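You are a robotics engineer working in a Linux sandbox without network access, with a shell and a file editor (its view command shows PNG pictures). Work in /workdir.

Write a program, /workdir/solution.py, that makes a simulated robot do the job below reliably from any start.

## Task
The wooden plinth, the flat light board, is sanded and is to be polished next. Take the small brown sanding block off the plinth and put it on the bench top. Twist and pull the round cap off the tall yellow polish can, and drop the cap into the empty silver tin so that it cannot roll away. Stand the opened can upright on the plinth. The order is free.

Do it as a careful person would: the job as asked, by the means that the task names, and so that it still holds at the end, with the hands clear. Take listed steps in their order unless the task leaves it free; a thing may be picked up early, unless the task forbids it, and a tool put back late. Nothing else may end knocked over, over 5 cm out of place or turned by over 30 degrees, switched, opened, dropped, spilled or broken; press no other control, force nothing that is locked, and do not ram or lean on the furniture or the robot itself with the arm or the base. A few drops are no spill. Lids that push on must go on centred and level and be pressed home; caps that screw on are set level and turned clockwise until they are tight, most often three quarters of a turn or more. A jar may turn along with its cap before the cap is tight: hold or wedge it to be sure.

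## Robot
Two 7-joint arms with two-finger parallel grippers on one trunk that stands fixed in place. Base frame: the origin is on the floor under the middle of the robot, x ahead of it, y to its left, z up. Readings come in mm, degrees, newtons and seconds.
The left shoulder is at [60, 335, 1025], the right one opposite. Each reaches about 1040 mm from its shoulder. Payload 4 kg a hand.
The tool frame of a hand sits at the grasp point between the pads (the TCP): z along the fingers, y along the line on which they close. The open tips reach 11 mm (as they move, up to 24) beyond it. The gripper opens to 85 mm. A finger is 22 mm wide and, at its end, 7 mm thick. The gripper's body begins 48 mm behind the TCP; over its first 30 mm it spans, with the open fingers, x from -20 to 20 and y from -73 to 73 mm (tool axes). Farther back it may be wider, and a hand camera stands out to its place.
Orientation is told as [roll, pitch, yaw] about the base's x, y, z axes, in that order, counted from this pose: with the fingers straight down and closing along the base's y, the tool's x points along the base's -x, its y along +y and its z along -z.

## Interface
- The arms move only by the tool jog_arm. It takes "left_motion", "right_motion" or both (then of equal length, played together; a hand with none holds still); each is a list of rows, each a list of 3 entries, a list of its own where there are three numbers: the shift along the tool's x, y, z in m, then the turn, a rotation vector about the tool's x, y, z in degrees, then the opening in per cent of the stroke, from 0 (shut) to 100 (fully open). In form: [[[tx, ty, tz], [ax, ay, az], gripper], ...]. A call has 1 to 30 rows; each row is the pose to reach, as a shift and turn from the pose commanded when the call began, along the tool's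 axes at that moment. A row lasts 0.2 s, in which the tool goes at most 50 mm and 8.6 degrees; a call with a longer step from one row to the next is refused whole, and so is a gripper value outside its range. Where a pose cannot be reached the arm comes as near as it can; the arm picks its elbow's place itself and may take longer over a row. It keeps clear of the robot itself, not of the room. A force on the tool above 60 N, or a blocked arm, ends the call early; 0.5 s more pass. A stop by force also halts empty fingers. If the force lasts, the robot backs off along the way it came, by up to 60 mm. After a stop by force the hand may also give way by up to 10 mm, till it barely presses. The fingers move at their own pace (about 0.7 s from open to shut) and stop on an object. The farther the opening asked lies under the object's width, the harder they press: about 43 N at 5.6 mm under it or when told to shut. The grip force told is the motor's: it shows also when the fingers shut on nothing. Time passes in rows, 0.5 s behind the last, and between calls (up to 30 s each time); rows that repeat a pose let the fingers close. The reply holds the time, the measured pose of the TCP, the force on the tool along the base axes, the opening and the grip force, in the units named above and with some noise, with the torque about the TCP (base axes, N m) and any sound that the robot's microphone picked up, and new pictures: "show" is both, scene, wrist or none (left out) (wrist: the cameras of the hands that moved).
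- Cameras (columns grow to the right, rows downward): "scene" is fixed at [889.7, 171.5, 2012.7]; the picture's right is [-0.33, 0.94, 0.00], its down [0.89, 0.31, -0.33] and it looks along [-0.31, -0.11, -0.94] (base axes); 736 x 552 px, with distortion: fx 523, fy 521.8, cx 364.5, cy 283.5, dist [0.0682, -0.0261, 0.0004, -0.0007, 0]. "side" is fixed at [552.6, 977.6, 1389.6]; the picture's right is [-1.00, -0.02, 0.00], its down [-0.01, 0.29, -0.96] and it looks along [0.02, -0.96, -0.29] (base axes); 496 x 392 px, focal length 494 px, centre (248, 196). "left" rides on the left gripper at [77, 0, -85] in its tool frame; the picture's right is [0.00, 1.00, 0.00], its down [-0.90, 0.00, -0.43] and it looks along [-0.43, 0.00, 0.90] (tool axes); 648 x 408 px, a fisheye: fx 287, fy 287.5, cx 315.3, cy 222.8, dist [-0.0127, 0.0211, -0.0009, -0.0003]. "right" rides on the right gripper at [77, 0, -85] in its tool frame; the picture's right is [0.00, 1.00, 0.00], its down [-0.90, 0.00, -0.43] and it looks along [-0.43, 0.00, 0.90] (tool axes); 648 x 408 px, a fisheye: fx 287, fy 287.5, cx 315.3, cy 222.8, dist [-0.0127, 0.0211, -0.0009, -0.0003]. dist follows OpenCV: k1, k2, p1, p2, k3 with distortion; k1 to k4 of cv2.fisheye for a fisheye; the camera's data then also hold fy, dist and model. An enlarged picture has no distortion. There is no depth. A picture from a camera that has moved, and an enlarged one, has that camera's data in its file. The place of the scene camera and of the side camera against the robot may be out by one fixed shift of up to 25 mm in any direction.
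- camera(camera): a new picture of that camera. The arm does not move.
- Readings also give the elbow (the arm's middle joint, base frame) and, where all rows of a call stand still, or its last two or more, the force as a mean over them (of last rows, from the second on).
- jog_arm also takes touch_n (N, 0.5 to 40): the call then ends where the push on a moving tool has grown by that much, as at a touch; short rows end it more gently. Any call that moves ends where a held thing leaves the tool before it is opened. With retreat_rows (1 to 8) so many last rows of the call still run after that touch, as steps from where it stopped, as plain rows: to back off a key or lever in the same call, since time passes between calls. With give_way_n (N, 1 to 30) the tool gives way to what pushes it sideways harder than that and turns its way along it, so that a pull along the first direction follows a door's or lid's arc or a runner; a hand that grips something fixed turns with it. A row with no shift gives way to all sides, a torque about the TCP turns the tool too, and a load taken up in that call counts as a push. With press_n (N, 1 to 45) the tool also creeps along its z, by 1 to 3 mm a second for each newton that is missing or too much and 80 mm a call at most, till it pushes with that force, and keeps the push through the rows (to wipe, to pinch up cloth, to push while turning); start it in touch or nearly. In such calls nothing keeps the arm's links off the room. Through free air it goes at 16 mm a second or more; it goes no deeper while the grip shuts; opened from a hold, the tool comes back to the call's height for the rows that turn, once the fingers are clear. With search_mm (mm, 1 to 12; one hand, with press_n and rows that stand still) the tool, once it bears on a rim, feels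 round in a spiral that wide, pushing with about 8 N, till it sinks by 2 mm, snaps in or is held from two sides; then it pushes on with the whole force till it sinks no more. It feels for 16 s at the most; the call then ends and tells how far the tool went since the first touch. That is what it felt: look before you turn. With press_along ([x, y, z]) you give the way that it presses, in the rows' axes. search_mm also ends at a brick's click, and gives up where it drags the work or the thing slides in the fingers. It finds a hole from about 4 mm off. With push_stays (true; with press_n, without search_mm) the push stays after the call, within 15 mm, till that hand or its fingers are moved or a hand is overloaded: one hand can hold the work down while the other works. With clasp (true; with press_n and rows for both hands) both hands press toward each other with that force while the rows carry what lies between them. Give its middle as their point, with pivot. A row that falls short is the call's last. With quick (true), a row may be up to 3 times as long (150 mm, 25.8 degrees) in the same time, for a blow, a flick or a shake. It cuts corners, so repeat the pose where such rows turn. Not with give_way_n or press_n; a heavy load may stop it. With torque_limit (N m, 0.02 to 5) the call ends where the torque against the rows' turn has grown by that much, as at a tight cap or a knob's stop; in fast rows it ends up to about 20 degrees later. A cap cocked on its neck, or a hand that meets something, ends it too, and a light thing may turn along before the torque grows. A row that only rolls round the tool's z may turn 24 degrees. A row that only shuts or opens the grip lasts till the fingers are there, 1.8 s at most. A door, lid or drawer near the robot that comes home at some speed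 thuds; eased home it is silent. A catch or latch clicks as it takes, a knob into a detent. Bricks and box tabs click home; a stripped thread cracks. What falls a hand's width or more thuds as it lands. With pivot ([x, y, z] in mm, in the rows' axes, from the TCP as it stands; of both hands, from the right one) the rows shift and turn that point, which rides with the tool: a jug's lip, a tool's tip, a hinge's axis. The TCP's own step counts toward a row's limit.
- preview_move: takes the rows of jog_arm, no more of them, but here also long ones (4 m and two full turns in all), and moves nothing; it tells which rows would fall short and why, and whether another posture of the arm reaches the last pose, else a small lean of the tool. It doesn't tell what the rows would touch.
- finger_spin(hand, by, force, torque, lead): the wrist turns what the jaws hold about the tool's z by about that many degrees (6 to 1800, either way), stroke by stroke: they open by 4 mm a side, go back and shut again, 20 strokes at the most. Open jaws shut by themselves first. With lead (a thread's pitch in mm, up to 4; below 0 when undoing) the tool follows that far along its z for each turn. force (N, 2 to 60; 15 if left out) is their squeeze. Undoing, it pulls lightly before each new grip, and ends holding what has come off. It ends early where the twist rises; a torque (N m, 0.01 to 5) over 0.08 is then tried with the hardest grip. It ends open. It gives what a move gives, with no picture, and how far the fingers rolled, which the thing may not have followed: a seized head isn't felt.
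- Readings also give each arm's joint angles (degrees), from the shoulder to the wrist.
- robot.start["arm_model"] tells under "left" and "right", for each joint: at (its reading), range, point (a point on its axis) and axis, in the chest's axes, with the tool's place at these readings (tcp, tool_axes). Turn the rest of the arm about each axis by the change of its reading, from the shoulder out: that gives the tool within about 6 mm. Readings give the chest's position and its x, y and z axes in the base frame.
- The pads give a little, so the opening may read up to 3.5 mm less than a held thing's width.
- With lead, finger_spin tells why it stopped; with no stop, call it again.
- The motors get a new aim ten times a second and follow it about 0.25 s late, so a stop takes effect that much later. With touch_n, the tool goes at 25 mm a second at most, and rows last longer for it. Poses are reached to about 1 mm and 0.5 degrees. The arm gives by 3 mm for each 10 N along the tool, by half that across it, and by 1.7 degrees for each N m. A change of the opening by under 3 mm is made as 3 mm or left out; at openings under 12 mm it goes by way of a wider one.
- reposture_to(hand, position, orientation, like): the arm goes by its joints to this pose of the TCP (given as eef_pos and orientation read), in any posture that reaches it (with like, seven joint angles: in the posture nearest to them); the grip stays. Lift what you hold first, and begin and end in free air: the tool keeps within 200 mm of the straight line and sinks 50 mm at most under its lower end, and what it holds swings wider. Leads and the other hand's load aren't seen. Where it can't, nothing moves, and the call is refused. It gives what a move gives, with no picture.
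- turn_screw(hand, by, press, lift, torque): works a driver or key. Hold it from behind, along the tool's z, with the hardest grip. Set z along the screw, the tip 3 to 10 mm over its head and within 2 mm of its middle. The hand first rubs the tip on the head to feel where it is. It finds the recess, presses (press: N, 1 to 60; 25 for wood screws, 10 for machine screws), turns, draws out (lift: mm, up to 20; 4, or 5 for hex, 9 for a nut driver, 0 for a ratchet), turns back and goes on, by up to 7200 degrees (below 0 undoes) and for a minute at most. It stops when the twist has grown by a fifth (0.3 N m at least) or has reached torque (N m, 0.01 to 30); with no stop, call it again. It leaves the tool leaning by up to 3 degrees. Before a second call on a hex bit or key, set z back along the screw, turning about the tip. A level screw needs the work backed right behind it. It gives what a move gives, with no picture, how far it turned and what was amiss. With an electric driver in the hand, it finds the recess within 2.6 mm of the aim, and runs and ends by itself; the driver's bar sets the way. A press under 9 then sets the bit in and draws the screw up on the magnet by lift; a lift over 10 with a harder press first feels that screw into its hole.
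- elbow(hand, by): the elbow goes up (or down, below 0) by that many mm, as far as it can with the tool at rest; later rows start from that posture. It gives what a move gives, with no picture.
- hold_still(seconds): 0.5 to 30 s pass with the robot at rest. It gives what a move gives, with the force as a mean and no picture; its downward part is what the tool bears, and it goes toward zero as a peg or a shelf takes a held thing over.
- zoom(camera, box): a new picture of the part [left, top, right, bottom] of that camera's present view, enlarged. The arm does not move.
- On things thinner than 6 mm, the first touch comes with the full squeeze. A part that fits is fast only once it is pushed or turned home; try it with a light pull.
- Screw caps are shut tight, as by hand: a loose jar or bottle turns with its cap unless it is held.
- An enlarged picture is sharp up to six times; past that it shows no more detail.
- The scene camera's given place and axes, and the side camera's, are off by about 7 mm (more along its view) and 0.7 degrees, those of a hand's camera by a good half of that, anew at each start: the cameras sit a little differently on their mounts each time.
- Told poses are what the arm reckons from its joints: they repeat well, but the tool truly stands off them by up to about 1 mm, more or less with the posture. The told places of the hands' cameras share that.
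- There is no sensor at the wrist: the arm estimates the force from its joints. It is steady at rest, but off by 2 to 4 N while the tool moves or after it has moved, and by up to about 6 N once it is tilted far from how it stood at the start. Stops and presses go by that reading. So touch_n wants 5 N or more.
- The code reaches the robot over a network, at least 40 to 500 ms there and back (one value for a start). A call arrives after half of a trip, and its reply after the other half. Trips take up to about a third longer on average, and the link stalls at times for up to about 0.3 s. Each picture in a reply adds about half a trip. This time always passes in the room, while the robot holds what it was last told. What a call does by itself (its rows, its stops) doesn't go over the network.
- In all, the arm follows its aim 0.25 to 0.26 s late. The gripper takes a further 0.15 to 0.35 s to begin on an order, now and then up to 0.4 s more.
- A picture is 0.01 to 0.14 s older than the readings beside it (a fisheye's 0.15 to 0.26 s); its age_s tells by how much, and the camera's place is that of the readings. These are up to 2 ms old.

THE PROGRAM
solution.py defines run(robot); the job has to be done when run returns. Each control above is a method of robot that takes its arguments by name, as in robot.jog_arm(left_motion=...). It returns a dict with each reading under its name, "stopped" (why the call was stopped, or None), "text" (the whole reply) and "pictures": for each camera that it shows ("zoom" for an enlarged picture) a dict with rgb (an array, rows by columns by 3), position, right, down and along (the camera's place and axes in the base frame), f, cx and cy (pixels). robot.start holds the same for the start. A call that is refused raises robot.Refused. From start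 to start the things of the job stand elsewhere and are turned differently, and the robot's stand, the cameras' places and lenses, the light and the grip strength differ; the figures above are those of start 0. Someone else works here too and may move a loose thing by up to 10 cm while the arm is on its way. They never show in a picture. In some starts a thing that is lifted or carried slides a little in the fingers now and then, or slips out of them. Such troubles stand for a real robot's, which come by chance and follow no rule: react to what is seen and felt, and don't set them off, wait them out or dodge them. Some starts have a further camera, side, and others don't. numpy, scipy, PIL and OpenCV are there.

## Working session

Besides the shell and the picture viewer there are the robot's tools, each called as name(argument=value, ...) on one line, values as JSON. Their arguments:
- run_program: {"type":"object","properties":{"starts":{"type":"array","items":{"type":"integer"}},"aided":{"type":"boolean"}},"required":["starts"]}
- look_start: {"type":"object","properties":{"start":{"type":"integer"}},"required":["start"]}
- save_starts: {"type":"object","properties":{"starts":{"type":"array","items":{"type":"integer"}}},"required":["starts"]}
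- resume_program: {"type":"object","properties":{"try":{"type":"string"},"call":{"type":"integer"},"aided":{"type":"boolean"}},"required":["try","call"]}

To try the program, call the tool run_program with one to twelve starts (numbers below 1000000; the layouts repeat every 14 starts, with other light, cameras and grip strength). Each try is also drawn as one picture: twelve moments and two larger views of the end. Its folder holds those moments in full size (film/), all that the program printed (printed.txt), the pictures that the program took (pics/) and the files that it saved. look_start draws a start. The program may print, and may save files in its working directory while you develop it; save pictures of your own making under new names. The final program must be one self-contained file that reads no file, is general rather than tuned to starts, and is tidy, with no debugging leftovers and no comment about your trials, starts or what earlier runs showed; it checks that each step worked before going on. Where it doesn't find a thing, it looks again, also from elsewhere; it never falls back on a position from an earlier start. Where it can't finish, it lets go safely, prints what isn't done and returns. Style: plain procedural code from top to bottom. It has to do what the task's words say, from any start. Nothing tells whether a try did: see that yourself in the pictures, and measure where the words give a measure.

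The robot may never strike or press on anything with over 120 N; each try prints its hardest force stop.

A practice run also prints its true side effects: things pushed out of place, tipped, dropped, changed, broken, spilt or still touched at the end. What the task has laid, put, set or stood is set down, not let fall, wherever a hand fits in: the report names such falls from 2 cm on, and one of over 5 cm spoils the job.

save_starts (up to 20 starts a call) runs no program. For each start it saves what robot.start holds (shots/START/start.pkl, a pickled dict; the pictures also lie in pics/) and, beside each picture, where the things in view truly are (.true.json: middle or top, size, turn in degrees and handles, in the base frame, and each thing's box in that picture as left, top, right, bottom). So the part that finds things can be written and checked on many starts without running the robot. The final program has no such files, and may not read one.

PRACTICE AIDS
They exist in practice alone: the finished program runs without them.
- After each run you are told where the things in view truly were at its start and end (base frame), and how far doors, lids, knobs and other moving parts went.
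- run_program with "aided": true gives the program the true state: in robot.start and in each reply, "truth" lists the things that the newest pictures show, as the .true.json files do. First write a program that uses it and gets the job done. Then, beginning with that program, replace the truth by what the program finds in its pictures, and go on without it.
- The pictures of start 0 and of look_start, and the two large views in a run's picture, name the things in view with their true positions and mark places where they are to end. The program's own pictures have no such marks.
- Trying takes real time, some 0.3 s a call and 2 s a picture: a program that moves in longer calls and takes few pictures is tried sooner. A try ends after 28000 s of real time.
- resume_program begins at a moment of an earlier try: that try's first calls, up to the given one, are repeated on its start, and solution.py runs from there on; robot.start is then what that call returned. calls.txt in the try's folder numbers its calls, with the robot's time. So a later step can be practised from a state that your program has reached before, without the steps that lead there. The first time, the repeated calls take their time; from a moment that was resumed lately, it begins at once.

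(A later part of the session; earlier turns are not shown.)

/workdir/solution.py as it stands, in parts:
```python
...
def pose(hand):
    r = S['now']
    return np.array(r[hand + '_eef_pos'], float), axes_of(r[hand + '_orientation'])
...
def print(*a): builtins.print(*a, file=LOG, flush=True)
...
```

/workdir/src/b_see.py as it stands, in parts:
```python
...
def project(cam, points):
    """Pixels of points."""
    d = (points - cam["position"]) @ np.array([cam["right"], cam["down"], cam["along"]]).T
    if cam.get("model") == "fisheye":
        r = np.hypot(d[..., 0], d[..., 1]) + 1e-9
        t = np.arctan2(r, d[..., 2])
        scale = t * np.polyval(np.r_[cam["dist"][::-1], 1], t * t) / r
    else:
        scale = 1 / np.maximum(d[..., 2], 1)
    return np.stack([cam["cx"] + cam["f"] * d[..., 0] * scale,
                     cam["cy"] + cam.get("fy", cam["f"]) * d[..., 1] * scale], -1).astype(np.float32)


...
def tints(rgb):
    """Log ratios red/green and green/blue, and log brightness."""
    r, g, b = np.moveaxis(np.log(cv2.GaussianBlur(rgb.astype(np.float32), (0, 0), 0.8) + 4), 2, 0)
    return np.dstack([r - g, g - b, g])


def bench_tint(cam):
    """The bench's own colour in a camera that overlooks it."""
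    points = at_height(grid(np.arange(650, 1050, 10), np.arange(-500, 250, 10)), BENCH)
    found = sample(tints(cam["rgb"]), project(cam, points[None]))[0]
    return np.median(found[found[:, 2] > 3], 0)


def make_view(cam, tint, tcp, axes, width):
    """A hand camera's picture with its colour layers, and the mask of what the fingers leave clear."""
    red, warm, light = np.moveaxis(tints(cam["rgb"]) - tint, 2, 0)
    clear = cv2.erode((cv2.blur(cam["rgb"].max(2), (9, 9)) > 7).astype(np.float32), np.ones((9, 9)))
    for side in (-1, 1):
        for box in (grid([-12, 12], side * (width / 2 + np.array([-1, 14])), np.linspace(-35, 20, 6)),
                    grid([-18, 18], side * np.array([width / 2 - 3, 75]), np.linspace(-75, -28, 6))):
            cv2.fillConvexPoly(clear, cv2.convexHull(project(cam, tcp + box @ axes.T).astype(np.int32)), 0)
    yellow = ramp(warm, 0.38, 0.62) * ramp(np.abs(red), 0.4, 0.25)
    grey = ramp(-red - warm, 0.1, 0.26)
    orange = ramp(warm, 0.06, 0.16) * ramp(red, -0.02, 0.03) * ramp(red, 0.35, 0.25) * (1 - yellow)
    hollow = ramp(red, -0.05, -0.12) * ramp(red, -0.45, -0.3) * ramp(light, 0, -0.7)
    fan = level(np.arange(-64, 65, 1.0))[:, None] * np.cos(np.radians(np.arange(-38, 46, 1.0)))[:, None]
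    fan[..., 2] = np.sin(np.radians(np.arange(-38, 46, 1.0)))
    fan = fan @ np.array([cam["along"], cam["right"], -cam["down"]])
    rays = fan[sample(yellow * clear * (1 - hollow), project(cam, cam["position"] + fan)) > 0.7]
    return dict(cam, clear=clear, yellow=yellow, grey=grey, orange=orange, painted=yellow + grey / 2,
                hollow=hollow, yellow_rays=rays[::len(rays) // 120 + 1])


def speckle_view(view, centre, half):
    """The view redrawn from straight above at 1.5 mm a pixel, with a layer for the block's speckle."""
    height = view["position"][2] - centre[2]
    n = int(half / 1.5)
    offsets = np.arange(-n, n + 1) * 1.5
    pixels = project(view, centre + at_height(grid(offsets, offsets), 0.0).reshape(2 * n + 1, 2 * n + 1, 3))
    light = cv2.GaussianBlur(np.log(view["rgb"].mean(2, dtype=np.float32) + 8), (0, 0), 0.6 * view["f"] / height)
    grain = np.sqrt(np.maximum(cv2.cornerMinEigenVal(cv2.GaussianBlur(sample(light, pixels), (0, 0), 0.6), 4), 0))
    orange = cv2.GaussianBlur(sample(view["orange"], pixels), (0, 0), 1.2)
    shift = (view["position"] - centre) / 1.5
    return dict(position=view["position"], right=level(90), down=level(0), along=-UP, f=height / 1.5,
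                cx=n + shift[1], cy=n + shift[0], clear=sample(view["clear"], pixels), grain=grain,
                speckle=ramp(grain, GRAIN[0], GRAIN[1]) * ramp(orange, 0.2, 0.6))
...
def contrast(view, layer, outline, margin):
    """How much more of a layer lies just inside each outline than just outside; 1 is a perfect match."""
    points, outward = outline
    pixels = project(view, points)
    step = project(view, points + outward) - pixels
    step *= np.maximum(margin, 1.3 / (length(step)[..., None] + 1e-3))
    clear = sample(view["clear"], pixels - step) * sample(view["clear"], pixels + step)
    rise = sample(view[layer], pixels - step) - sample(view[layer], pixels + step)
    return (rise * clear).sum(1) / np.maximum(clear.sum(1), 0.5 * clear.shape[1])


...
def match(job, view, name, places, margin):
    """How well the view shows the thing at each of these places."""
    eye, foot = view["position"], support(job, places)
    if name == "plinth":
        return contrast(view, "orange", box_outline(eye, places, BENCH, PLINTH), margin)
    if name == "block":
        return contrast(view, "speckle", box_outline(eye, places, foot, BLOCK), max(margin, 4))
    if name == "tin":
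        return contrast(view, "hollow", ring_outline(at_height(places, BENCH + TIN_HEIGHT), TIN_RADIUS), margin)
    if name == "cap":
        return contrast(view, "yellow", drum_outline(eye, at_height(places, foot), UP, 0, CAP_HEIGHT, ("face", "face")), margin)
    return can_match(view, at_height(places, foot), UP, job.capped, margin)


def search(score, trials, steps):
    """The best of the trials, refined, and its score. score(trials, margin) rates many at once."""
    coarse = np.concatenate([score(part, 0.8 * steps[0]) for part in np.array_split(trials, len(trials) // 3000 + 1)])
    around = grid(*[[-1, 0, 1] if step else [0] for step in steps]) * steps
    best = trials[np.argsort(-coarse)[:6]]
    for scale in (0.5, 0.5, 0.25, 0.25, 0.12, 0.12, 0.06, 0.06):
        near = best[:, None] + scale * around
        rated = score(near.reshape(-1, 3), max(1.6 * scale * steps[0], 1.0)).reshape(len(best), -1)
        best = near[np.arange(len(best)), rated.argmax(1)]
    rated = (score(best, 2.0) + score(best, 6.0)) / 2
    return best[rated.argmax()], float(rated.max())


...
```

```bash
cd /workdir; cat > src/a_head.py <<'E'
"""Clear the plinth, open the polish can, drop its cap in the tin and stand the can on the plinth.

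Lengths are in mm and angles in degrees, in the base frame. The place of a thing is [x, y, heading].
The pose of a hand is [x, y, z, heading, dip]: its fingers point along the heading, dipped under the
horizontal, with its camera on top.
"""
from types import SimpleNamespace

import cv2
import numpy as np
from scipy.spatial.transform import Rotation

# The things of the job.
BENCH = 880.0
PLINTH = np.array([260.0, 130.0, 25.0])
BLOCK = np.array([110.0, 62.0, 30.0])
CAN_RADIUS, CAN_BAND, CAN_SHOULDER, CAN_HEIGHT = 28.5, 149.0, 165.0, 216.0
CAP_HEIGHT = 52.0
TIN_RADIUS, TIN_HEIGHT = 50.0, 115.0

# The robot. HAND_BALLS cover an open hand and its wrist: x, y, z in tool axes, and a radius.
HANDS = ("left", "right")
SHOULDER = {"left": np.array([60.0, 335.0, 1025.0]), "right": np.array([60.0, -335.0, 1025.0])}
UPPER_ARM, FOREARM, WRIST_TO_TCP, WRIST_REACH = 421.0, 314.0, 310.0, 705.0
HAND_BALLS = np.array([[0, side * y, z, r] for side in (-1, 1)
                       for y, z, r in ((45, 3, 11), (47, -15, 12), (55, -45, 19), (55, -70, 19))]
                      + [[0, 0, -72, 24], [0, 0, -115, 39], [0, 0, -155, 40], [0, 0, -205, 42], [0, 0, -255, 46],
                         [0, 0, -310, 50], [-40, 0, -97, 21], [82, 0, -96, 19], [55, 25, -150, 27],
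                         [55, -25, -150, 27]], float)
REST = {"left": np.array([410.0, 300.0, 1320.0, -15.0, 45.0]), "right": np.array([410.0, -440.0, 1320.0, 12.0, 45.0])}
REST_JOINTS = {"left": [5, -15, 0, 82, 0, 68, 0], "right": [15, -15, 0, 82, 0, 68, 0]}
TRAVEL_HEIGHT = 1200.0
OPEN, SHUT = 100.0, 0.0

UP = np.array([0.0, 0.0, 1.0])
FINGERS_DOWN = np.diag([-1.0, 1.0, -1.0])


class Trouble(Exception):
    """A step cannot go on as planned."""


# ---------------------------------------------------------------- geometry

def length(v):
    return np.linalg.norm(v, axis=-1)


def ramp(x, zero, one):
    return np.clip((x - zero) / (one - zero), 0, 1)


def grid(*values):
    return np.stack(np.meshgrid(*values, indexing="ij"), -1).reshape(-1, len(values)).astype(float)


def level(heading):
    """Horizontal unit vectors."""
    a = np.radians(heading)
    return np.stack([np.cos(a), np.sin(a), np.zeros_like(a)], -1)


def heading_of(v):
    return np.degrees(np.arctan2(v[..., 1], v[..., 0]))


def at_height(place, z):
    return np.stack(np.broadcast_arrays(place[..., 0], place[..., 1], z), -1)


def bearing(hand, place):
    return heading_of(place[..., :2] - SHOULDER[hand][:2])


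def poses_at(place, z, heading, dip):
    return np.stack(np.broadcast_arrays(place[..., 0], place[..., 1], z, heading, dip), -1)


def raised(pose, by):
    return pose + np.array([0, 0, by, 0, 0])


def tool_axes(pose):
    """The tool's x, y and z axes, as columns."""
    flat, dip = level(pose[..., 3]), np.radians(pose[..., 4:])
    x, z = flat * np.sin(dip) + UP * np.cos(dip), flat * np.cos(dip) - UP * np.sin(dip)
    return np.stack([x, np.cross(z, x), z], -1)


def outside(place, size, points):
    """How far points lie outside the footprint of a box; below 0 inside."""
    offset = at_height(points, 0.0) - at_height(place, 0.0)
    return np.maximum(np.abs(offset @ level(place[2])) - size[0] / 2,
                      np.abs(offset @ level(place[2] + 90)) - size[1] / 2)


def support(job, points):
    """Height of the surface under points: the plinth's top or the bench."""
    if "plinth" not in job.places:
        return np.full(points.shape[:-1], BENCH)
    return BENCH + PLINTH[2] * (outside(job.places["plinth"], PLINTH, points) < 0)


def arm_balls(hand, poses):
    """Centres and radii of balls that cover the hand and, with the elbow up, the forearm."""
    axes = tool_axes(poses)
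    wrist = poses[..., :3] - WRIST_TO_TCP * axes[..., 2]
    span = length(SHOULDER[hand] - wrist)[..., None]
    back = (SHOULDER[hand] - wrist) / span
    up = UP - back * back[..., 2:]
    bend = np.arccos(np.clip((span ** 2 + FOREARM ** 2 - UPPER_ARM ** 2) / (2 * span * FOREARM), -1, 1))
    forearm = back * np.cos(bend) + 0.7 * np.sin(bend) * up / length(up)[..., None]
    centres = [poses[..., None, :3] + HAND_BALLS[:, :3] @ np.swapaxes(axes, -1, -2),
               wrist[..., None, :] + np.array([[80.0], [160.0], [240.0]]) * forearm[..., None, :]]
    return np.concatenate(centres, -2), np.r_[HAND_BALLS[:, 3], 45, 45, 45]
E
cat > src/b_arm.py <<'E'


# ---------------------------------------------------------------- moving the arms

def measured(job, hand):
    """The TCP and the tool's axes as last read."""
    turn = Rotation.from_euler("xyz", job.readings[hand + "_orientation"], degrees=True)
    return np.array(job.readings[hand + "_eef_pos"], float), turn.as_matrix() @ FINGERS_DOWN


def width(job, hand):
    return job.readings[hand + "_gripper_width"]


def take_stock(job, hand):
    """Count further moves from where the hand really is."""
    tcp, axes = job.told[hand] = measured(job, hand)
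    job.pose[hand] = np.r_[tcp, heading_of(axes[:, 2]), -np.degrees(np.arcsin(axes[2, 2]))]


def jog(job, paths, **options):
    """Play one pose a row for each hand in paths; returns why the call was stopped, or None."""
    motions = {}
    for hand, path in paths.items():
        tcp, axes = job.told[hand]
        shifts = (path[:, :3] - tcp) @ axes / 1000
        turns = np.degrees(Rotation.from_matrix(axes.T @ tool_axes(path)).as_rotvec())
        motions[hand + "_motion"] = [[s.tolist(), t.tolist(), job.opening[hand]] for s, t in zip(shifts, turns)]
    job.readings = job.robot.jog_arm(**motions, **options)
    for hand, path in paths.items():
        job.pose[hand], job.told[hand] = path[-1], (path[-1, :3], tool_axes(path[-1]))
        if job.readings["stopped"]:
            take_stock(job, hand)
    return job.readings["stopped"]


def steps_to(start, goal, step, turn):
    count = np.ceil(max(length(goal[:3] - start[:3]) / step, length(goal[3:] - start[3:]) / turn, 1))
    return np.linspace(start, goal, int(count) + 1)[1:]


def move(job, hand, goal, step=30.0, turn=6.0):
    """Go straight to a pose, step mm and turn degrees a row at the most, and come to rest there."""
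    for _ in range(2):
        path = np.vstack([steps_to(job.pose[hand], goal, step, turn), goal])
        for first in range(0, len(path), 30):
            stopped = jog(job, {hand: path[first:first + 30]})
            if stopped:
                raise Trouble(f"the {hand} hand {stopped}")
        if length(measured(job, hand)[0] - goal[:3]) < 8:
            return
        take_stock(job, hand)
    raise Trouble(f"the {hand} hand does not get to {goal[:3].round()}")


def lower(job, hand, z):
    """Go straight down to z at the most; tells whether something was touched on the way."""
    path = steps_to(job.pose[hand], raised(job.pose[hand], z - job.pose[hand][2]), 3.0, 1.0)
    return any(jog(job, {hand: path[first:first + 30]}, touch_n=7) for first in range(0, len(path), 30))


def set_fingers(job, hand, opening):
    job.opening[hand] = opening
    for _ in range(2):
        if not jog(job, {hand: np.tile(job.pose[hand], (3, 1))}):
            return


def go_home(job, hand):
    """Bring the arm to its resting place by its joints, with the elbow up and the wrist straight."""
    angles = Rotation.from_matrix(tool_axes(REST[hand]) @ FINGERS_DOWN).as_euler("xyz", degrees=True)
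    job.readings = job.robot.reposture_to(hand=hand, position=REST[hand][:3].tolist(),
                                          orientation=angles.tolist(), like=REST_JOINTS[hand])
    take_stock(job, hand)


def withdraw(job, hand):
    """Leave by the way the hand came in, and go to its resting place."""
    while job.way_out[hand]:
        move(job, hand, job.way_out[hand].pop(), step=20.0)
    if length(job.pose[hand] - REST[hand]) > 5:
        move(job, hand, REST[hand])
E
cat > src/c_see.py <<'E'


# ---------------------------------------------------------------- pictures

def project(cam, points):
    """Pixels of points."""
    d = (points - cam["position"]) @ np.array([cam["right"], cam["down"], cam["along"]]).T
    if cam.get("model") == "fisheye":
        r = np.hypot(d[..., 0], d[..., 1]) + 1e-9
        angle = np.arctan2(r, d[..., 2])
        scale = angle * np.polyval(np.r_[cam["dist"][::-1], 1], angle ** 2) / r
    else:
        scale = 1 / np.maximum(d[..., 2], 1)
    return np.stack([cam["cx"] + cam["f"] * d[..., 0] * scale,
                     cam["cy"] + cam.get("fy", cam["f"]) * d[..., 1] * scale], -1).astype(np.float32)


def sample(layer, pixels):
    return cv2.remap(layer, pixels, None, cv2.INTER_LINEAR)


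def tints(rgb):
    """Log ratios red/green and green/blue, and log brightness."""
    r, g, b = np.moveaxis(np.log(cv2.GaussianBlur(rgb.astype(np.float32), (0, 0), 0.8) + 4), 2, 0)
    return np.dstack([r - g, g - b, g])


def bench_tint(cam):
    """The bench's own colour in a camera that overlooks it."""
    points = at_height(grid(np.arange(650, 1050, 10), np.arange(-500, 250, 10)), BENCH)
    found = sample(tints(cam["rgb"]), project(cam, points[None]))[0]
    return np.median(found[found[:, 2] > 3], 0)


def hide(view, centres, radii):
    """Mark what these balls cover as not to be trusted."""
    ranges = length(centres - view["position"])
    for pixel, radius in zip(project(view, centres), 1.15 * view["f"] * radii / ranges):
        cv2.circle(view["clear"], (int(pixel[0]), int(pixel[1])), int(radius) + 2, 0, -1)


def make_view(cam, tint, tcp, axes, gap):
    """A hand camera's picture with a layer for each colour, and the mask of what the fingers leave clear."""
    red, warm, light = np.moveaxis(tints(cam["rgb"]) - tint, 2, 0)
    clear = cv2.erode((cv2.blur(cam["rgb"].max(2), (9, 9)) > 7).astype(np.float32), np.ones((9, 9)))
    for side in (-1, 1):
        pad = grid([-12, 12], side * (gap / 2 + np.array([-1, 14])), np.linspace(-35, 20, 6))
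        links = grid([-18, 18], side * np.array([gap / 2 - 3, 75]), np.linspace(-75, -28, 6))
        for box in (pad, links):
            cv2.fillConvexPoly(clear, cv2.convexHull(project(cam, tcp + box @ axes.T).astype(np.int32)), 0)
    yellow = ramp(warm, 0.38, 0.62) * ramp(np.abs(red), 0.4, 0.25)
    grey = ramp(-red - warm, 0.08, 0.24)
    orange = ramp(warm, 0.06, 0.16) * ramp(red, -0.02, 0.03) * ramp(red, 0.35, 0.25) * (1 - yellow)
    hollow = ramp(red, -0.05, -0.12) * ramp(red, -0.45, -0.3) * ramp(light, -0.2, -0.75)
    wood = ramp(np.abs(red), 0.12, 0.07) * ramp(np.abs(warm), 0.14, 0.08) * ramp(light, -0.8, -0.6)
    fan = tool_axes(poses_at(np.zeros(2), 0, *grid(np.arange(-64, 65), np.arange(-45, 39)).T))[..., 2]
    fan = fan @ np.array([cam["along"], cam["right"], -cam["down"]])
    rays = fan[sample(yellow * clear * (1 - hollow), project(cam, cam["position"] + fan[None]))[0] > 0.7]
    return dict(cam, clear=clear, yellow=yellow, grey=grey, orange=orange, hollow=hollow, wood=wood,
                painted=yellow + grey / 2, yellow_rays=rays[::len(rays) // 120 + 1])


def speckle_view(view, centre, half):
    """The view redrawn from straight above at 1.5 mm a pixel, with a layer for the block's speckle."""
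    height = view["position"][2] - centre[2]
    n = int(half / 1.5)
    offsets = np.arange(-n, n + 1) * 1.5
    pixels = project(view, centre + at_height(grid(offsets, offsets), 0.0).reshape(2 * n + 1, 2 * n + 1, 3))
    light = cv2.GaussianBlur(np.log(view["rgb"].mean(2, dtype=np.float32) + 8), (0, 0), 0.6 * view["f"] / height)
    grain = cv2.cornerMinEigenVal(cv2.GaussianBlur(sample(light, pixels), (0, 0), 0.6), 4)
    orange = cv2.GaussianBlur(sample(view["orange"], pixels), (0, 0), 1.2)
    shift = (view["position"] - centre) / 1.5
    return dict(position=view["position"], right=level(90), down=level(0), along=-UP, f=height / 1.5,
                cx=n + shift[1], cy=n + shift[0], clear=sample(view["clear"], pixels),
                speckle=ramp(np.sqrt(np.abs(grain)), 0.013, 0.03) * ramp(orange, 0.2, 0.6))


# ---------------------------------------------------------------- matching shapes to a picture
# An outline is a set of points on a thing's silhouette, each with a direction that leads out of it.

def box_outline(eye, places, foot, size):
    points, outward = [], []
    for side in range(4):
        out, along = level(places[:, 2] + 90 * side), level(places[:, 2] + 90 * side + 90)
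        middle = at_height(places, foot) + out * size[side % 2] / 2
        middle[:, 2] += size[2] * (((eye - middle) * out).sum(1) < 0)
        span = np.linspace(-0.42, 0.42, 14 if side % 2 else 8) * size[1 - side % 2]
        points.append(middle[:, None] + span[:, None] * along[:, None])
        outward.append(np.repeat(out[:, None], len(span), 1))
    return np.hstack(points), np.hstack(outward)


def ring_outline(centres, radius):
    out = level(np.arange(0, 360, 10.0))
    return centres[:, None] + radius * out, out


def drum_outline(eye, foot, axis, low, high, ends):
    """Outline of the can or the cap between two heights along its axis.

    ends tells what bounds it below and above: "face" its flat end, "edge" the near edge of its side,
    None nothing.
    """
    radius = CAN_RADIUS - 1.2  # the gloss hides the colour at the very edge
    foot, axis = foot[:, None], np.broadcast_to(axis, foot.shape)[:, None]
    eye_height = ((eye - foot) * axis).sum(2, keepdims=True)
    toward = eye - foot - eye_height * axis
    distance = length(toward)[..., None] + 1e-6
    toward /= distance
    across = np.cross(axis, toward)
    limb = np.arccos(np.minimum(radius / distance, 1))
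    heights = np.linspace(low + 3, high - 3, 12)[:, None]
    points, outward = [], []
    for side in (-1, 1):
        out = toward * np.cos(limb) + side * across * np.sin(limb)
        points.append(foot + radius * out + heights * axis)
        outward.append(np.repeat(out, len(heights), 1))
    arc = np.linspace(-0.85, 0.85, 12)[:, None]
    for end, height, sign in zip(ends, (low, high), (-1, 1)):
        if end:
            far = (sign * (eye_height - height) > 0) & (end == "face")
            angle = np.where(far, np.pi + arc * (np.pi - limb), arc * limb)
            out = toward * np.cos(angle) + across * np.sin(angle)
            points.append(foot + radius * out + height * axis)
            outward.append(np.where(far, 0.8 * out + 0.6 * sign * axis, sign * axis))
    return np.hstack(points), np.hstack(outward)


def contrast(view, layer, outline, margin):
    """How much more of a layer lies just inside each outline than just outside; 1 is a perfect match."""
    points, outward = outline
    pixels = project(view, points)
    step = project(view, points + outward) - pixels
    step *= np.maximum(margin, 1.3 / (length(step)[..., None] + 1e-3))
    clear = sample(view["clear"], pixels - step) * sample(view["clear"], pixels + step)
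    rise = sample(view[layer], pixels - step) - sample(view[layer], pixels + step)
    return (rise * clear).sum(1) / np.maximum(clear.sum(1), 0.5 * clear.shape[1])


def covered(view, foot, axis, height, margin):
    """The share of the view's yellow that falls on each can."""
    rays, axis = view["yellow_rays"], np.broadcast_to(axis, foot.shape)
    foot_height = ((foot - view["position"]) * axis).sum(1, keepdims=True)
    offset = foot - view["position"] - foot_height * axis
    climb = axis @ rays.T
    run = np.sqrt(np.maximum(1 - climb ** 2, 1e-6))
    ahead = offset @ rays.T / run
    chord = (CAN_RADIUS + margin) ** 2 - (offset ** 2).sum(1, keepdims=True) + ahead ** 2
    slack = height / 2 + margin + np.abs(climb) / run * np.sqrt(np.maximum(chord, 0))
    return ((chord > 0) & (np.abs(ahead * climb / run - foot_height - height / 2) < slack)).sum(1) / (len(rays) + 1)


def can_match(view, foot, axis, capped, margin):
    eye = view["position"]
    height, end = (CAN_HEIGHT, "face") if capped else (CAN_SHOULDER, "edge")
    top = contrast(view, "yellow", drum_outline(eye, foot, axis, CAN_BAND, height, (None, end)), margin)
    body = contrast(view, "painted", drum_outline(eye, foot, axis, 2, CAN_BAND, ("face", None)), margin)
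    return 0.45 * top + 0.25 * body + 0.3 * covered(view, foot, axis, height, margin / 2)


def match(job, view, name, places, margin):
    """How well the view shows the thing at each of these places."""
    eye, foot = view["position"], at_height(places, support(job, places))
    if name == "plinth":
        return contrast(view, "orange", box_outline(eye, places, BENCH, PLINTH), margin)
    if name == "block":
        return contrast(view, "speckle", box_outline(eye, places, foot[:, 2], BLOCK), max(margin, 4))
    if name == "tin":
        return contrast(view, "hollow", ring_outline(at_height(places, BENCH + TIN_HEIGHT), TIN_RADIUS - 1), margin)
    if name == "cap":
        return contrast(view, "yellow", drum_outline(eye, foot, UP, 0, CAP_HEIGHT, ("face", "face")), margin)
    return can_match(view, foot, UP, job.capped, margin)


def search(score, trials, steps):
    """The best of the trials, refined, and its score. score(trials, margin) rates many at once."""
    coarse = np.concatenate([score(part, 0.8 * steps[0]) for part in np.array_split(trials, len(trials) // 3000 + 1)])
    around = grid(*[[0, -1, 1] if step else [0] for step in steps]) * steps
    best = trials[np.argsort(-coarse)[:6]]
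    for scale in (0.5, 0.5, 0.25, 0.25, 0.12, 0.12, 0.06, 0.06):
        near = best[:, None] + scale * around
        rated = score(near.reshape(-1, len(steps)), max(1.6 * scale * steps[0], 1.0)).reshape(len(best), -1)
        best = near[np.arange(len(best)), rated.argmax(1)]
    rated = (score(best, 2.0) + score(best, 6.0)) / 2
    return best[rated.argmax()], float(rated.max())


def locate(job, view, name, near=None):
    """The thing's place in a view and how well it matches; near limits the search."""
    if near is None:
        xs, ys, headings = np.arange(480, 1120, 12), np.arange(-850, 520, 12), np.arange(-90, 90, 12)
    else:
        xs, ys = near[0] + np.arange(-120, 121, 8), near[1] + np.arange(-120, 121, 8)
        headings = near[2] + np.arange(-48, 49, 12)
    turns = name in ("plinth", "block")
    if name == "block":
        view = speckle_view(view, np.array([xs.mean(), ys.mean(), BENCH + 45]), np.ptp(ys) / 2 + 90)
    return search(lambda places, margin: match(job, view, name, places, margin),
                  grid(xs, ys, headings if turns else [0]), np.array([xs[1] - xs[0], ys[1] - ys[0], 12 * turns]))


def mount_error(cam, tcp, axes):
    """How far a camera sits from its told place, in tool axes, going by the open fingertips in its picture."""
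    view = dict(cam, clear=np.ones(cam["rgb"].shape[:2], np.float32), dark=-tints(cam["rgb"])[..., 2])
    edges = [([-9, 42.5, 10.5], [9, 42.5, 10.5], [0, -1, 0]), ([-11, 42.5, -22], [-11, 42.5, 8], [0, -1, 0]),
             ([11, 43.5, 10.5], [11, 45, 10.5], [0, 0, 1]), ([11, 49.5, 4], [11, 49.5, 9], [0, 1, 0])]
    points = np.vstack([np.linspace(a, b, 6) * [1, side, 1] for a, b, _ in edges for side in (-1, 1)])
    outward = np.vstack([np.tile(out, (6, 1)) * [1, side, 1] for _, _, out in edges for side in (-1, 1)])

    def score(errors, margin):
        outline = tcp + (points - errors[:, None]) @ axes.T, outward @ axes.T
        return contrast(view, "dark", outline, min(margin, 1.6) / 2)
    return search(score, grid(*[np.arange(-10, 11, 2)] * 3), np.array([2, 2, 2]))


def can_in_hand(view, tcp, heading):
    """How the opened can sits in a hand: [its foot under the TCP, its lean forward], and how well that matches."""
    def score(seats, margin):
        lean = np.radians(seats[:, 1:])
        axis = UP * np.cos(lean) + level(heading) * np.sin(lean)
        return can_match(view, tcp - seats[:, :1] * axis, axis, False, margin) - 2 * lean[:, 0] ** 2
    return search(score, grid(np.arange(50, 166, 2), np.arange(-20, 21, 1)), np.array([2, 1]))
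E
cat > dev/x_survey.py <<'E'

import pickle
def run(robot):
    job = SimpleNamespace(robot=robot, readings=robot.start, told={}, pose={}, opening={h: OPEN for h in HANDS})
    for h in HANDS:
        go_home(job, h); print(h, job.readings[h + '_joint angles'], job.readings['clock'], job.readings[h+'_eef_pos'])
    out = dict(now={k: v for k, v in job.readings.items() if k != 'pictures'}, pictures={}, truth={t['name']: t for t in robot.start.get('truth', [])})
    for h in HANDS:
        r = robot.camera(camera=h); out['pictures'][h] = r['pictures'][h]
        out['truth'].update({t['name']: t for t in r.get('truth', [])})
    pickle.dump(out, open('survey.pkl', 'wb'))
E
cat src/a_head.py src/b_arm.py src/c_see.py dev/x_survey.py > solution.py; rm src/b_see.py
```

```text
(no output)
```

run_program(starts=[12,13,14,15,16,18,20], aided=true)

```text
start 12: the program ran to its end; ended at 15 s after 4 calls; force stops 0; side effects: none; picture: runs/007_start12/film.png
truly, at the start (base frame, mm): small sanding block middle [870.0, 212.0, 920.0], turned 180.0 degrees; side bench top top [888.0, -320.0, 880.0], turned -90.0 degrees; furniture polish can middle [667.0, -19.0, 977.0], turned -54.0 degrees; lid middle [667.0, -19.0, 1070.0], turned -54.0 degrees; quench tin middle [930.0, -274.0, 937.0], turned 111.0 degrees; wooden plinth middle [870.0, 212.0, 892.0], turned 180.0 degrees; vice screw bar middle [508.0, 420.0, 926.0], turned to -0.0 degrees (shut 0.0, open 200.0); vice jaw middle [583.0, 420.0, 950.0], slid to -0.0 (shut 0.0, open 80.0)
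truly, at the end (base frame, mm): small sanding block middle [870.0, 212.0, 920.0], turned 180.0 degrees; side bench top top [888.0, -320.0, 880.0], turned -90.0 degrees; furniture polish can middle [667.0, -19.0, 977.0], turned -54.0 degrees; lid middle [667.0, -19.0, 1070.0], turned -54.0 degrees; quench tin middle [930.0, -274.0, 937.0], turned 111.0 degrees; wooden plinth middle [870.0, 212.0, 892.0], turned 180.0 degrees; vice screw bar middle [508.0, 420.0, 926.0], turned to -0.0 degrees (shut 0.0, open 200.0); vice jaw middle [583.0, 420.0, 950.0], slid to -0.0 (shut 0.0, open 80.0)
truly, parts that move: vice screw bar turns from 0 (shut) to 200 (open) degrees: -0 at the start, -0 to -0 on the way, -0 at the end; vice jaw slides from 0 (shut) to 80 (open) mm: -0 at the start, -0 to -0 on the way, -0 at the end
left [8.8, -21.5, 9.1, 88.3, -8.5, 69.6, 15.7] 7.6 [409.7, 300.5, 1320.3]
right [16.2, -20.2, 36.3, 84.2, -12.2, 74.1, 33.6] 14.3 [410.0, -440.2, 1320.0]

start 13: the program ran to its end; ended at 16 s after 4 calls; force stops 0; side effects: none; picture: runs/007_start13/film.png
truly, at the start (base frame, mm): small sanding block middle [785.0, 50.0, 920.0], turned -180.0 degrees; side bench top top [838.0, -370.0, 880.0], turned -90.0 degrees; furniture polish can middle [756.0, -323.0, 977.0], turned 92.0 degrees; lid middle [756.0, -323.0, 1070.0], turned 92.0 degrees; quench tin middle [622.0, -244.0, 937.0], turned 108.0 degrees; wooden plinth middle [785.0, 50.0, 892.0], turned -180.0 degrees; vice jaw middle [533.0, 370.0, 950.0], slid to -0.0 (shut 0.0, open 80.0); vice screw bar middle [458.0, 370.0, 926.0], turned to -0.0 degrees (shut 0.0, open 200.0)
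truly, at the end (base frame, mm): small sanding block middle [785.0, 50.0, 920.0], turned -180.0 degrees; side bench top top [838.0, -370.0, 880.0], turned -90.0 degrees; furniture polish can middle [756.0, -323.0, 977.0], turned 92.0 degrees; lid middle [756.0, -323.0, 1070.0], turned 92.0 degrees; quench tin middle [622.0, -244.0, 937.0], turned 108.0 degrees; wooden plinth middle [785.0, 50.0, 892.0], turned -180.0 degrees; vice jaw middle [533.0, 370.0, 950.0], slid to -0.0 (shut 0.0, open 80.0); vice screw bar middle [458.0, 370.0, 926.0], turned to -0.0 degrees (shut 0.0, open 200.0)
truly, parts that move: vice jaw slides from 0 (shut) to 80 (open) mm: -0 at the start, -0 to -0 on the way, -0 at the end; vice screw bar turns from 0 (shut) to 200 (open) degrees: -0 at the start, -0 to -0 on the way, -0 at the end
left [9.8, -21.7, 9.3, 88.6, -7.8, 69.1, 15.0] 8.8 [409.8, 299.9, 1320.0]
right [17.5, -20.7, 36.9, 84.5, -11.6, 73.7, 33.3] 15.2 [410.1, -440.1, 1319.8]

start 14: the program ran to its end; ended at 14 s after 4 calls; force stops 0; side effects: none; picture: runs/007_start14/film.png
truly, at the start (base frame, mm): small sanding block middle [820.0, 110.0, 920.0], turned 180.0 degrees; side bench top top [838.0, -370.0, 880.0], turned -90.0 degrees; furniture polish can middle [568.0, -172.0, 977.0], turned 99.0 degrees; lid middle [568.0, -172.0, 1070.0], turned 99.0 degrees; quench tin middle [850.0, -258.0, 937.0], turned 132.0 degrees; wooden plinth middle [820.0, 110.0, 892.0], turned 180.0 degrees; vice screw bar middle [458.0, 370.0, 926.0], turned to -0.0 degrees (shut 0.0, open 200.0); vice jaw middle [533.0, 370.0, 950.0], slid to -0.0 (shut 0.0, open 80.0)
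truly, at the end (base frame, mm): small sanding block middle [820.0, 110.0, 920.0], turned 180.0 degrees; side bench top top [838.0, -370.0, 880.0], turned -90.0 degrees; furniture polish can middle [568.0, -172.0, 977.0], turned 99.0 degrees; lid middle [568.0, -172.0, 1070.0], turned 99.0 degrees; quench tin middle [850.0, -258.0, 937.0], turned 132.0 degrees; wooden plinth middle [820.0, 110.0, 892.0], turned 180.0 degrees; vice jaw middle [533.0, 370.0, 950.0], slid to -0.0 (shut 0.0, open 80.0); vice screw bar middle [458.0, 370.0, 926.0], turned to -0.0 degrees (shut 0.0, open 200.0)
truly, parts that move: vice screw bar turns from 0 (shut) to 200 (open) degrees: -0 at the start, -0 to -0 on the way, -0 at the end; vice jaw slides from 0 (shut) to 80 (open) mm: -0 at the start, -0 to -0 on the way, -0 at the end
left [14.0, -22.0, 11.0, 88.6, -5.2, 68.8, 12.7] 7.4 [410.2, 300.1, 1320.1]
right [17.6, -20.6, 37.0, 84.2, -11.6, 74.0, 33.4] 13.9 [409.6, -439.9, 1319.9]

start 15: the program ran to its end; ended at 15 s after 4 calls; force stops 0; side effects: none; picture: runs/007_start15/film.png
truly, at the start (base frame, mm): small sanding block middle [820.0, 231.0, 920.0], turned 180.0 degrees; side bench top top [838.0, -320.0, 880.0], turned -90.0 degrees; furniture polish can middle [845.0, 106.0, 977.0], turned -114.0 degrees; lid middle [845.0, 106.0, 1070.0], turned -114.0 degrees; quench tin middle [669.0, -223.0, 937.0], turned 178.0 degrees; wooden plinth middle [820.0, 231.0, 892.0], turned 180.0 degrees; vice screw bar middle [458.0, 420.0, 926.0], turned to -0.0 degrees (shut 0.0, open 200.0); vice jaw middle [533.0, 420.0, 950.0], slid to -0.0 (shut 0.0, open 80.0)
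truly, at the end (base frame, mm): small sanding block middle [820.0, 231.0, 920.0], turned 180.0 degrees; side bench top top [838.0, -320.0, 880.0], turned -90.0 degrees; furniture polish can middle [845.0, 106.0, 977.0], turned -114.0 degrees; lid middle [845.0, 106.0, 1070.0], turned -114.0 degrees; quench tin middle [669.0, -223.0, 937.0], turned 178.0 degrees; wooden plinth middle [820.0, 231.0, 892.0], turned 180.0 degrees; vice jaw middle [533.0, 420.0, 950.0], slid to -0.0 (shut 0.0, open 80.0); vice screw bar middle [458.0, 420.0, 926.0], turned to -0.0 degrees (shut 0.0, open 200.0); water jug middle [678.0, -429.0, 985.0], turned -150.0 degrees
truly, parts that move: vice screw bar turns from 0 (shut) to 200 (open) degrees: -0 at the start, -0 to -0 on the way, -0 at the end; vice jaw slides from 0 (shut) to 80 (open) mm: -0 at the start, -0 to -0 on the way, -0 at the end
left [18.1, -22.2, 12.9, 88.4, -3.2, 69.2, 11.1] 8.0 [409.6, 300.0, 1320.1]
right [16.7, -20.3, 36.8, 84.2, -12.2, 74.1, 33.7] 14.5 [409.7, -440.1, 1319.8]

start 16: the program ran to its end; ended at 16 s after 4 calls; force stops 0; side effects: none; picture: runs/007_start16/film.png
truly, at the start (base frame, mm): small sanding block middle [820.0, -6.0, 920.0], turned 180.0 degrees; side bench top top [838.0, -320.0, 880.0], turned -90.0 degrees; furniture polish can middle [835.0, -230.0, 977.0], turned -74.0 degrees; lid middle [835.0, -230.0, 1070.0], turned -74.0 degrees; quench tin middle [636.0, -491.0, 937.0], turned 14.0 degrees; wooden plinth middle [820.0, -6.0, 892.0], turned 180.0 degrees; vice jaw middle [533.0, 420.0, 950.0], slid to -0.0 (shut 0.0, open 80.0); vice screw bar middle [458.0, 420.0, 926.0], turned to -0.0 degrees (shut 0.0, open 200.0)
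truly, at the end (base frame, mm): small sanding block middle [820.0, -6.0, 920.0], turned 180.0 degrees; side bench top top [838.0, -320.0, 880.0], turned -90.0 degrees; furniture polish can middle [835.0, -230.0, 977.0], turned -74.0 degrees; lid middle [835.0, -230.0, 1070.0], turned -74.0 degrees; quench tin middle [636.0, -491.0, 937.0], turned 14.0 degrees; wooden plinth middle [820.0, -6.0, 892.0], turned 180.0 degrees; vice jaw middle [533.0, 420.0, 950.0], slid to -0.0 (shut 0.0, open 80.0); vice screw bar middle [458.0, 420.0, 926.0], turned to -0.0 degrees (shut 0.0, open 200.0)
truly, parts that move: vice jaw slides from 0 (shut) to 80 (open) mm: -0 at the start, -0 to -0 on the way, -0 at the end; vice screw bar turns from 0 (shut) to 200 (open) degrees: -0 at the start, -0 to -0 on the way, -0 at the end
left [10.6, -21.5, 9.7, 88.2, -7.4, 69.6, 14.5] 8.8 [410.3, 299.8, 1320.3]
right [17.0, -20.3, 36.8, 84.1, -11.9, 74.3, 33.7] 15.3 [409.7, -439.9, 1319.5]

start 18: the program ran to its end; ended at 15 s after 4 calls; force stops 0; side effects: none; picture: runs/007_start18/film.png
truly, at the start (base frame, mm): small sanding block middle [770.0, 214.0, 920.0], turned -180.0 degrees; side bench top top [788.0, -320.0, 880.0], turned -90.0 degrees; furniture polish can middle [742.0, 56.0, 977.0], turned 13.0 degrees; lid middle [742.0, 56.0, 1070.0], turned 13.0 degrees; quench tin middle [617.0, -252.0, 937.0], turned 53.0 degrees; wooden plinth middle [770.0, 214.0, 892.0], turned -180.0 degrees; vice screw bar middle [408.0, 420.0, 926.0], turned to -0.0 degrees (shut 0.0, open 200.0); vice jaw middle [483.0, 420.0, 950.0], slid to -0.0 (shut 0.0, open 80.0)
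truly, at the end (base frame, mm): small sanding block middle [770.0, 214.0, 920.0], turned -180.0 degrees; side bench top top [788.0, -320.0, 880.0], turned -90.0 degrees; furniture polish can middle [742.0, 56.0, 977.0], turned 13.0 degrees; lid middle [742.0, 56.0, 1070.0], turned 13.0 degrees; quench tin middle [617.0, -252.0, 937.0], turned 53.0 degrees; wooden plinth middle [770.0, 214.0, 892.0], turned -180.0 degrees; vice jaw middle [483.0, 420.0, 950.0], slid to -0.0 (shut 0.0, open 80.0); vice screw bar middle [408.0, 420.0, 926.0], turned to -0.0 degrees (shut 0.0, open 200.0); water jug middle [628.0, -446.0, 985.0], turned -150.0 degrees
truly, parts that move: vice screw bar turns from 0 (shut) to 200 (open) degrees: -0 at the start, -0 to -0 on the way, -0 at the end; vice jaw slides from 0 (shut) to 80 (open) mm: -0 at the start, -0 to -0 on the way, -0 at the end
left [9.3, -21.6, 8.9, 88.4, -7.8, 69.4, 15.2] 8.3 [409.7, 299.8, 1319.9]
right [15.9, -20.0, 36.8, 84.1, -13.0, 74.5, 34.5] 14.7 [409.8, -440.1, 1320.2]

start 20: the program ran to its end; ended at 16 s after 4 calls; force stops 0; side effects: none; picture: runs/007_start20/film.png
truly, at the start (base frame, mm): small sanding block middle [820.0, 105.0, 920.0], turned 180.0 degrees; side bench top top [838.0, -370.0, 880.0], turned -90.0 degrees; furniture polish can middle [659.0, -48.0, 977.0], turned -173.0 degrees; lid middle [659.0, -48.0, 1070.0], turned -173.0 degrees; quench tin middle [771.0, -171.0, 937.0], turned -11.0 degrees; wooden plinth middle [820.0, 105.0, 892.0], turned 180.0 degrees; vice screw bar middle [458.0, 370.0, 926.0], turned to -0.0 degrees (shut 0.0, open 200.0); vice jaw middle [533.0, 370.0, 950.0], slid to -0.0 (shut 0.0, open 80.0)
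truly, at the end (base frame, mm): small sanding block middle [820.0, 105.0, 920.0], turned 180.0 degrees; side bench top top [838.0, -370.0, 880.0], turned -90.0 degrees; furniture polish can middle [659.0, -48.0, 977.0], turned -173.0 degrees; lid middle [659.0, -48.0, 1070.0], turned -173.0 degrees; quench tin middle [771.0, -171.0, 937.0], turned -11.0 degrees; wooden plinth middle [820.0, 105.0, 892.0], turned 180.0 degrees; vice jaw middle [533.0, 370.0, 950.0], slid to -0.0 (shut 0.0, open 80.0); vice screw bar middle [458.0, 370.0, 926.0], turned to -0.0 degrees (shut 0.0, open 200.0)
truly, parts that move: vice screw bar turns from 0 (shut) to 200 (open) degrees: -0 at the start, -0 to -0 on the way, -0 at the end; vice jaw slides from 0 (shut) to 80 (open) mm: -0 at the start, -0 to -0 on the way, -0 at the end
left [12.0, -21.8, 10.3, 88.5, -6.7, 69.1, 13.9] 8.5 [409.9, 300.0, 1319.9]
right [17.0, -20.4, 36.8, 84.2, -12.0, 74.0, 33.9] 14.8 [410.2, -440.4, 1320.1]
```

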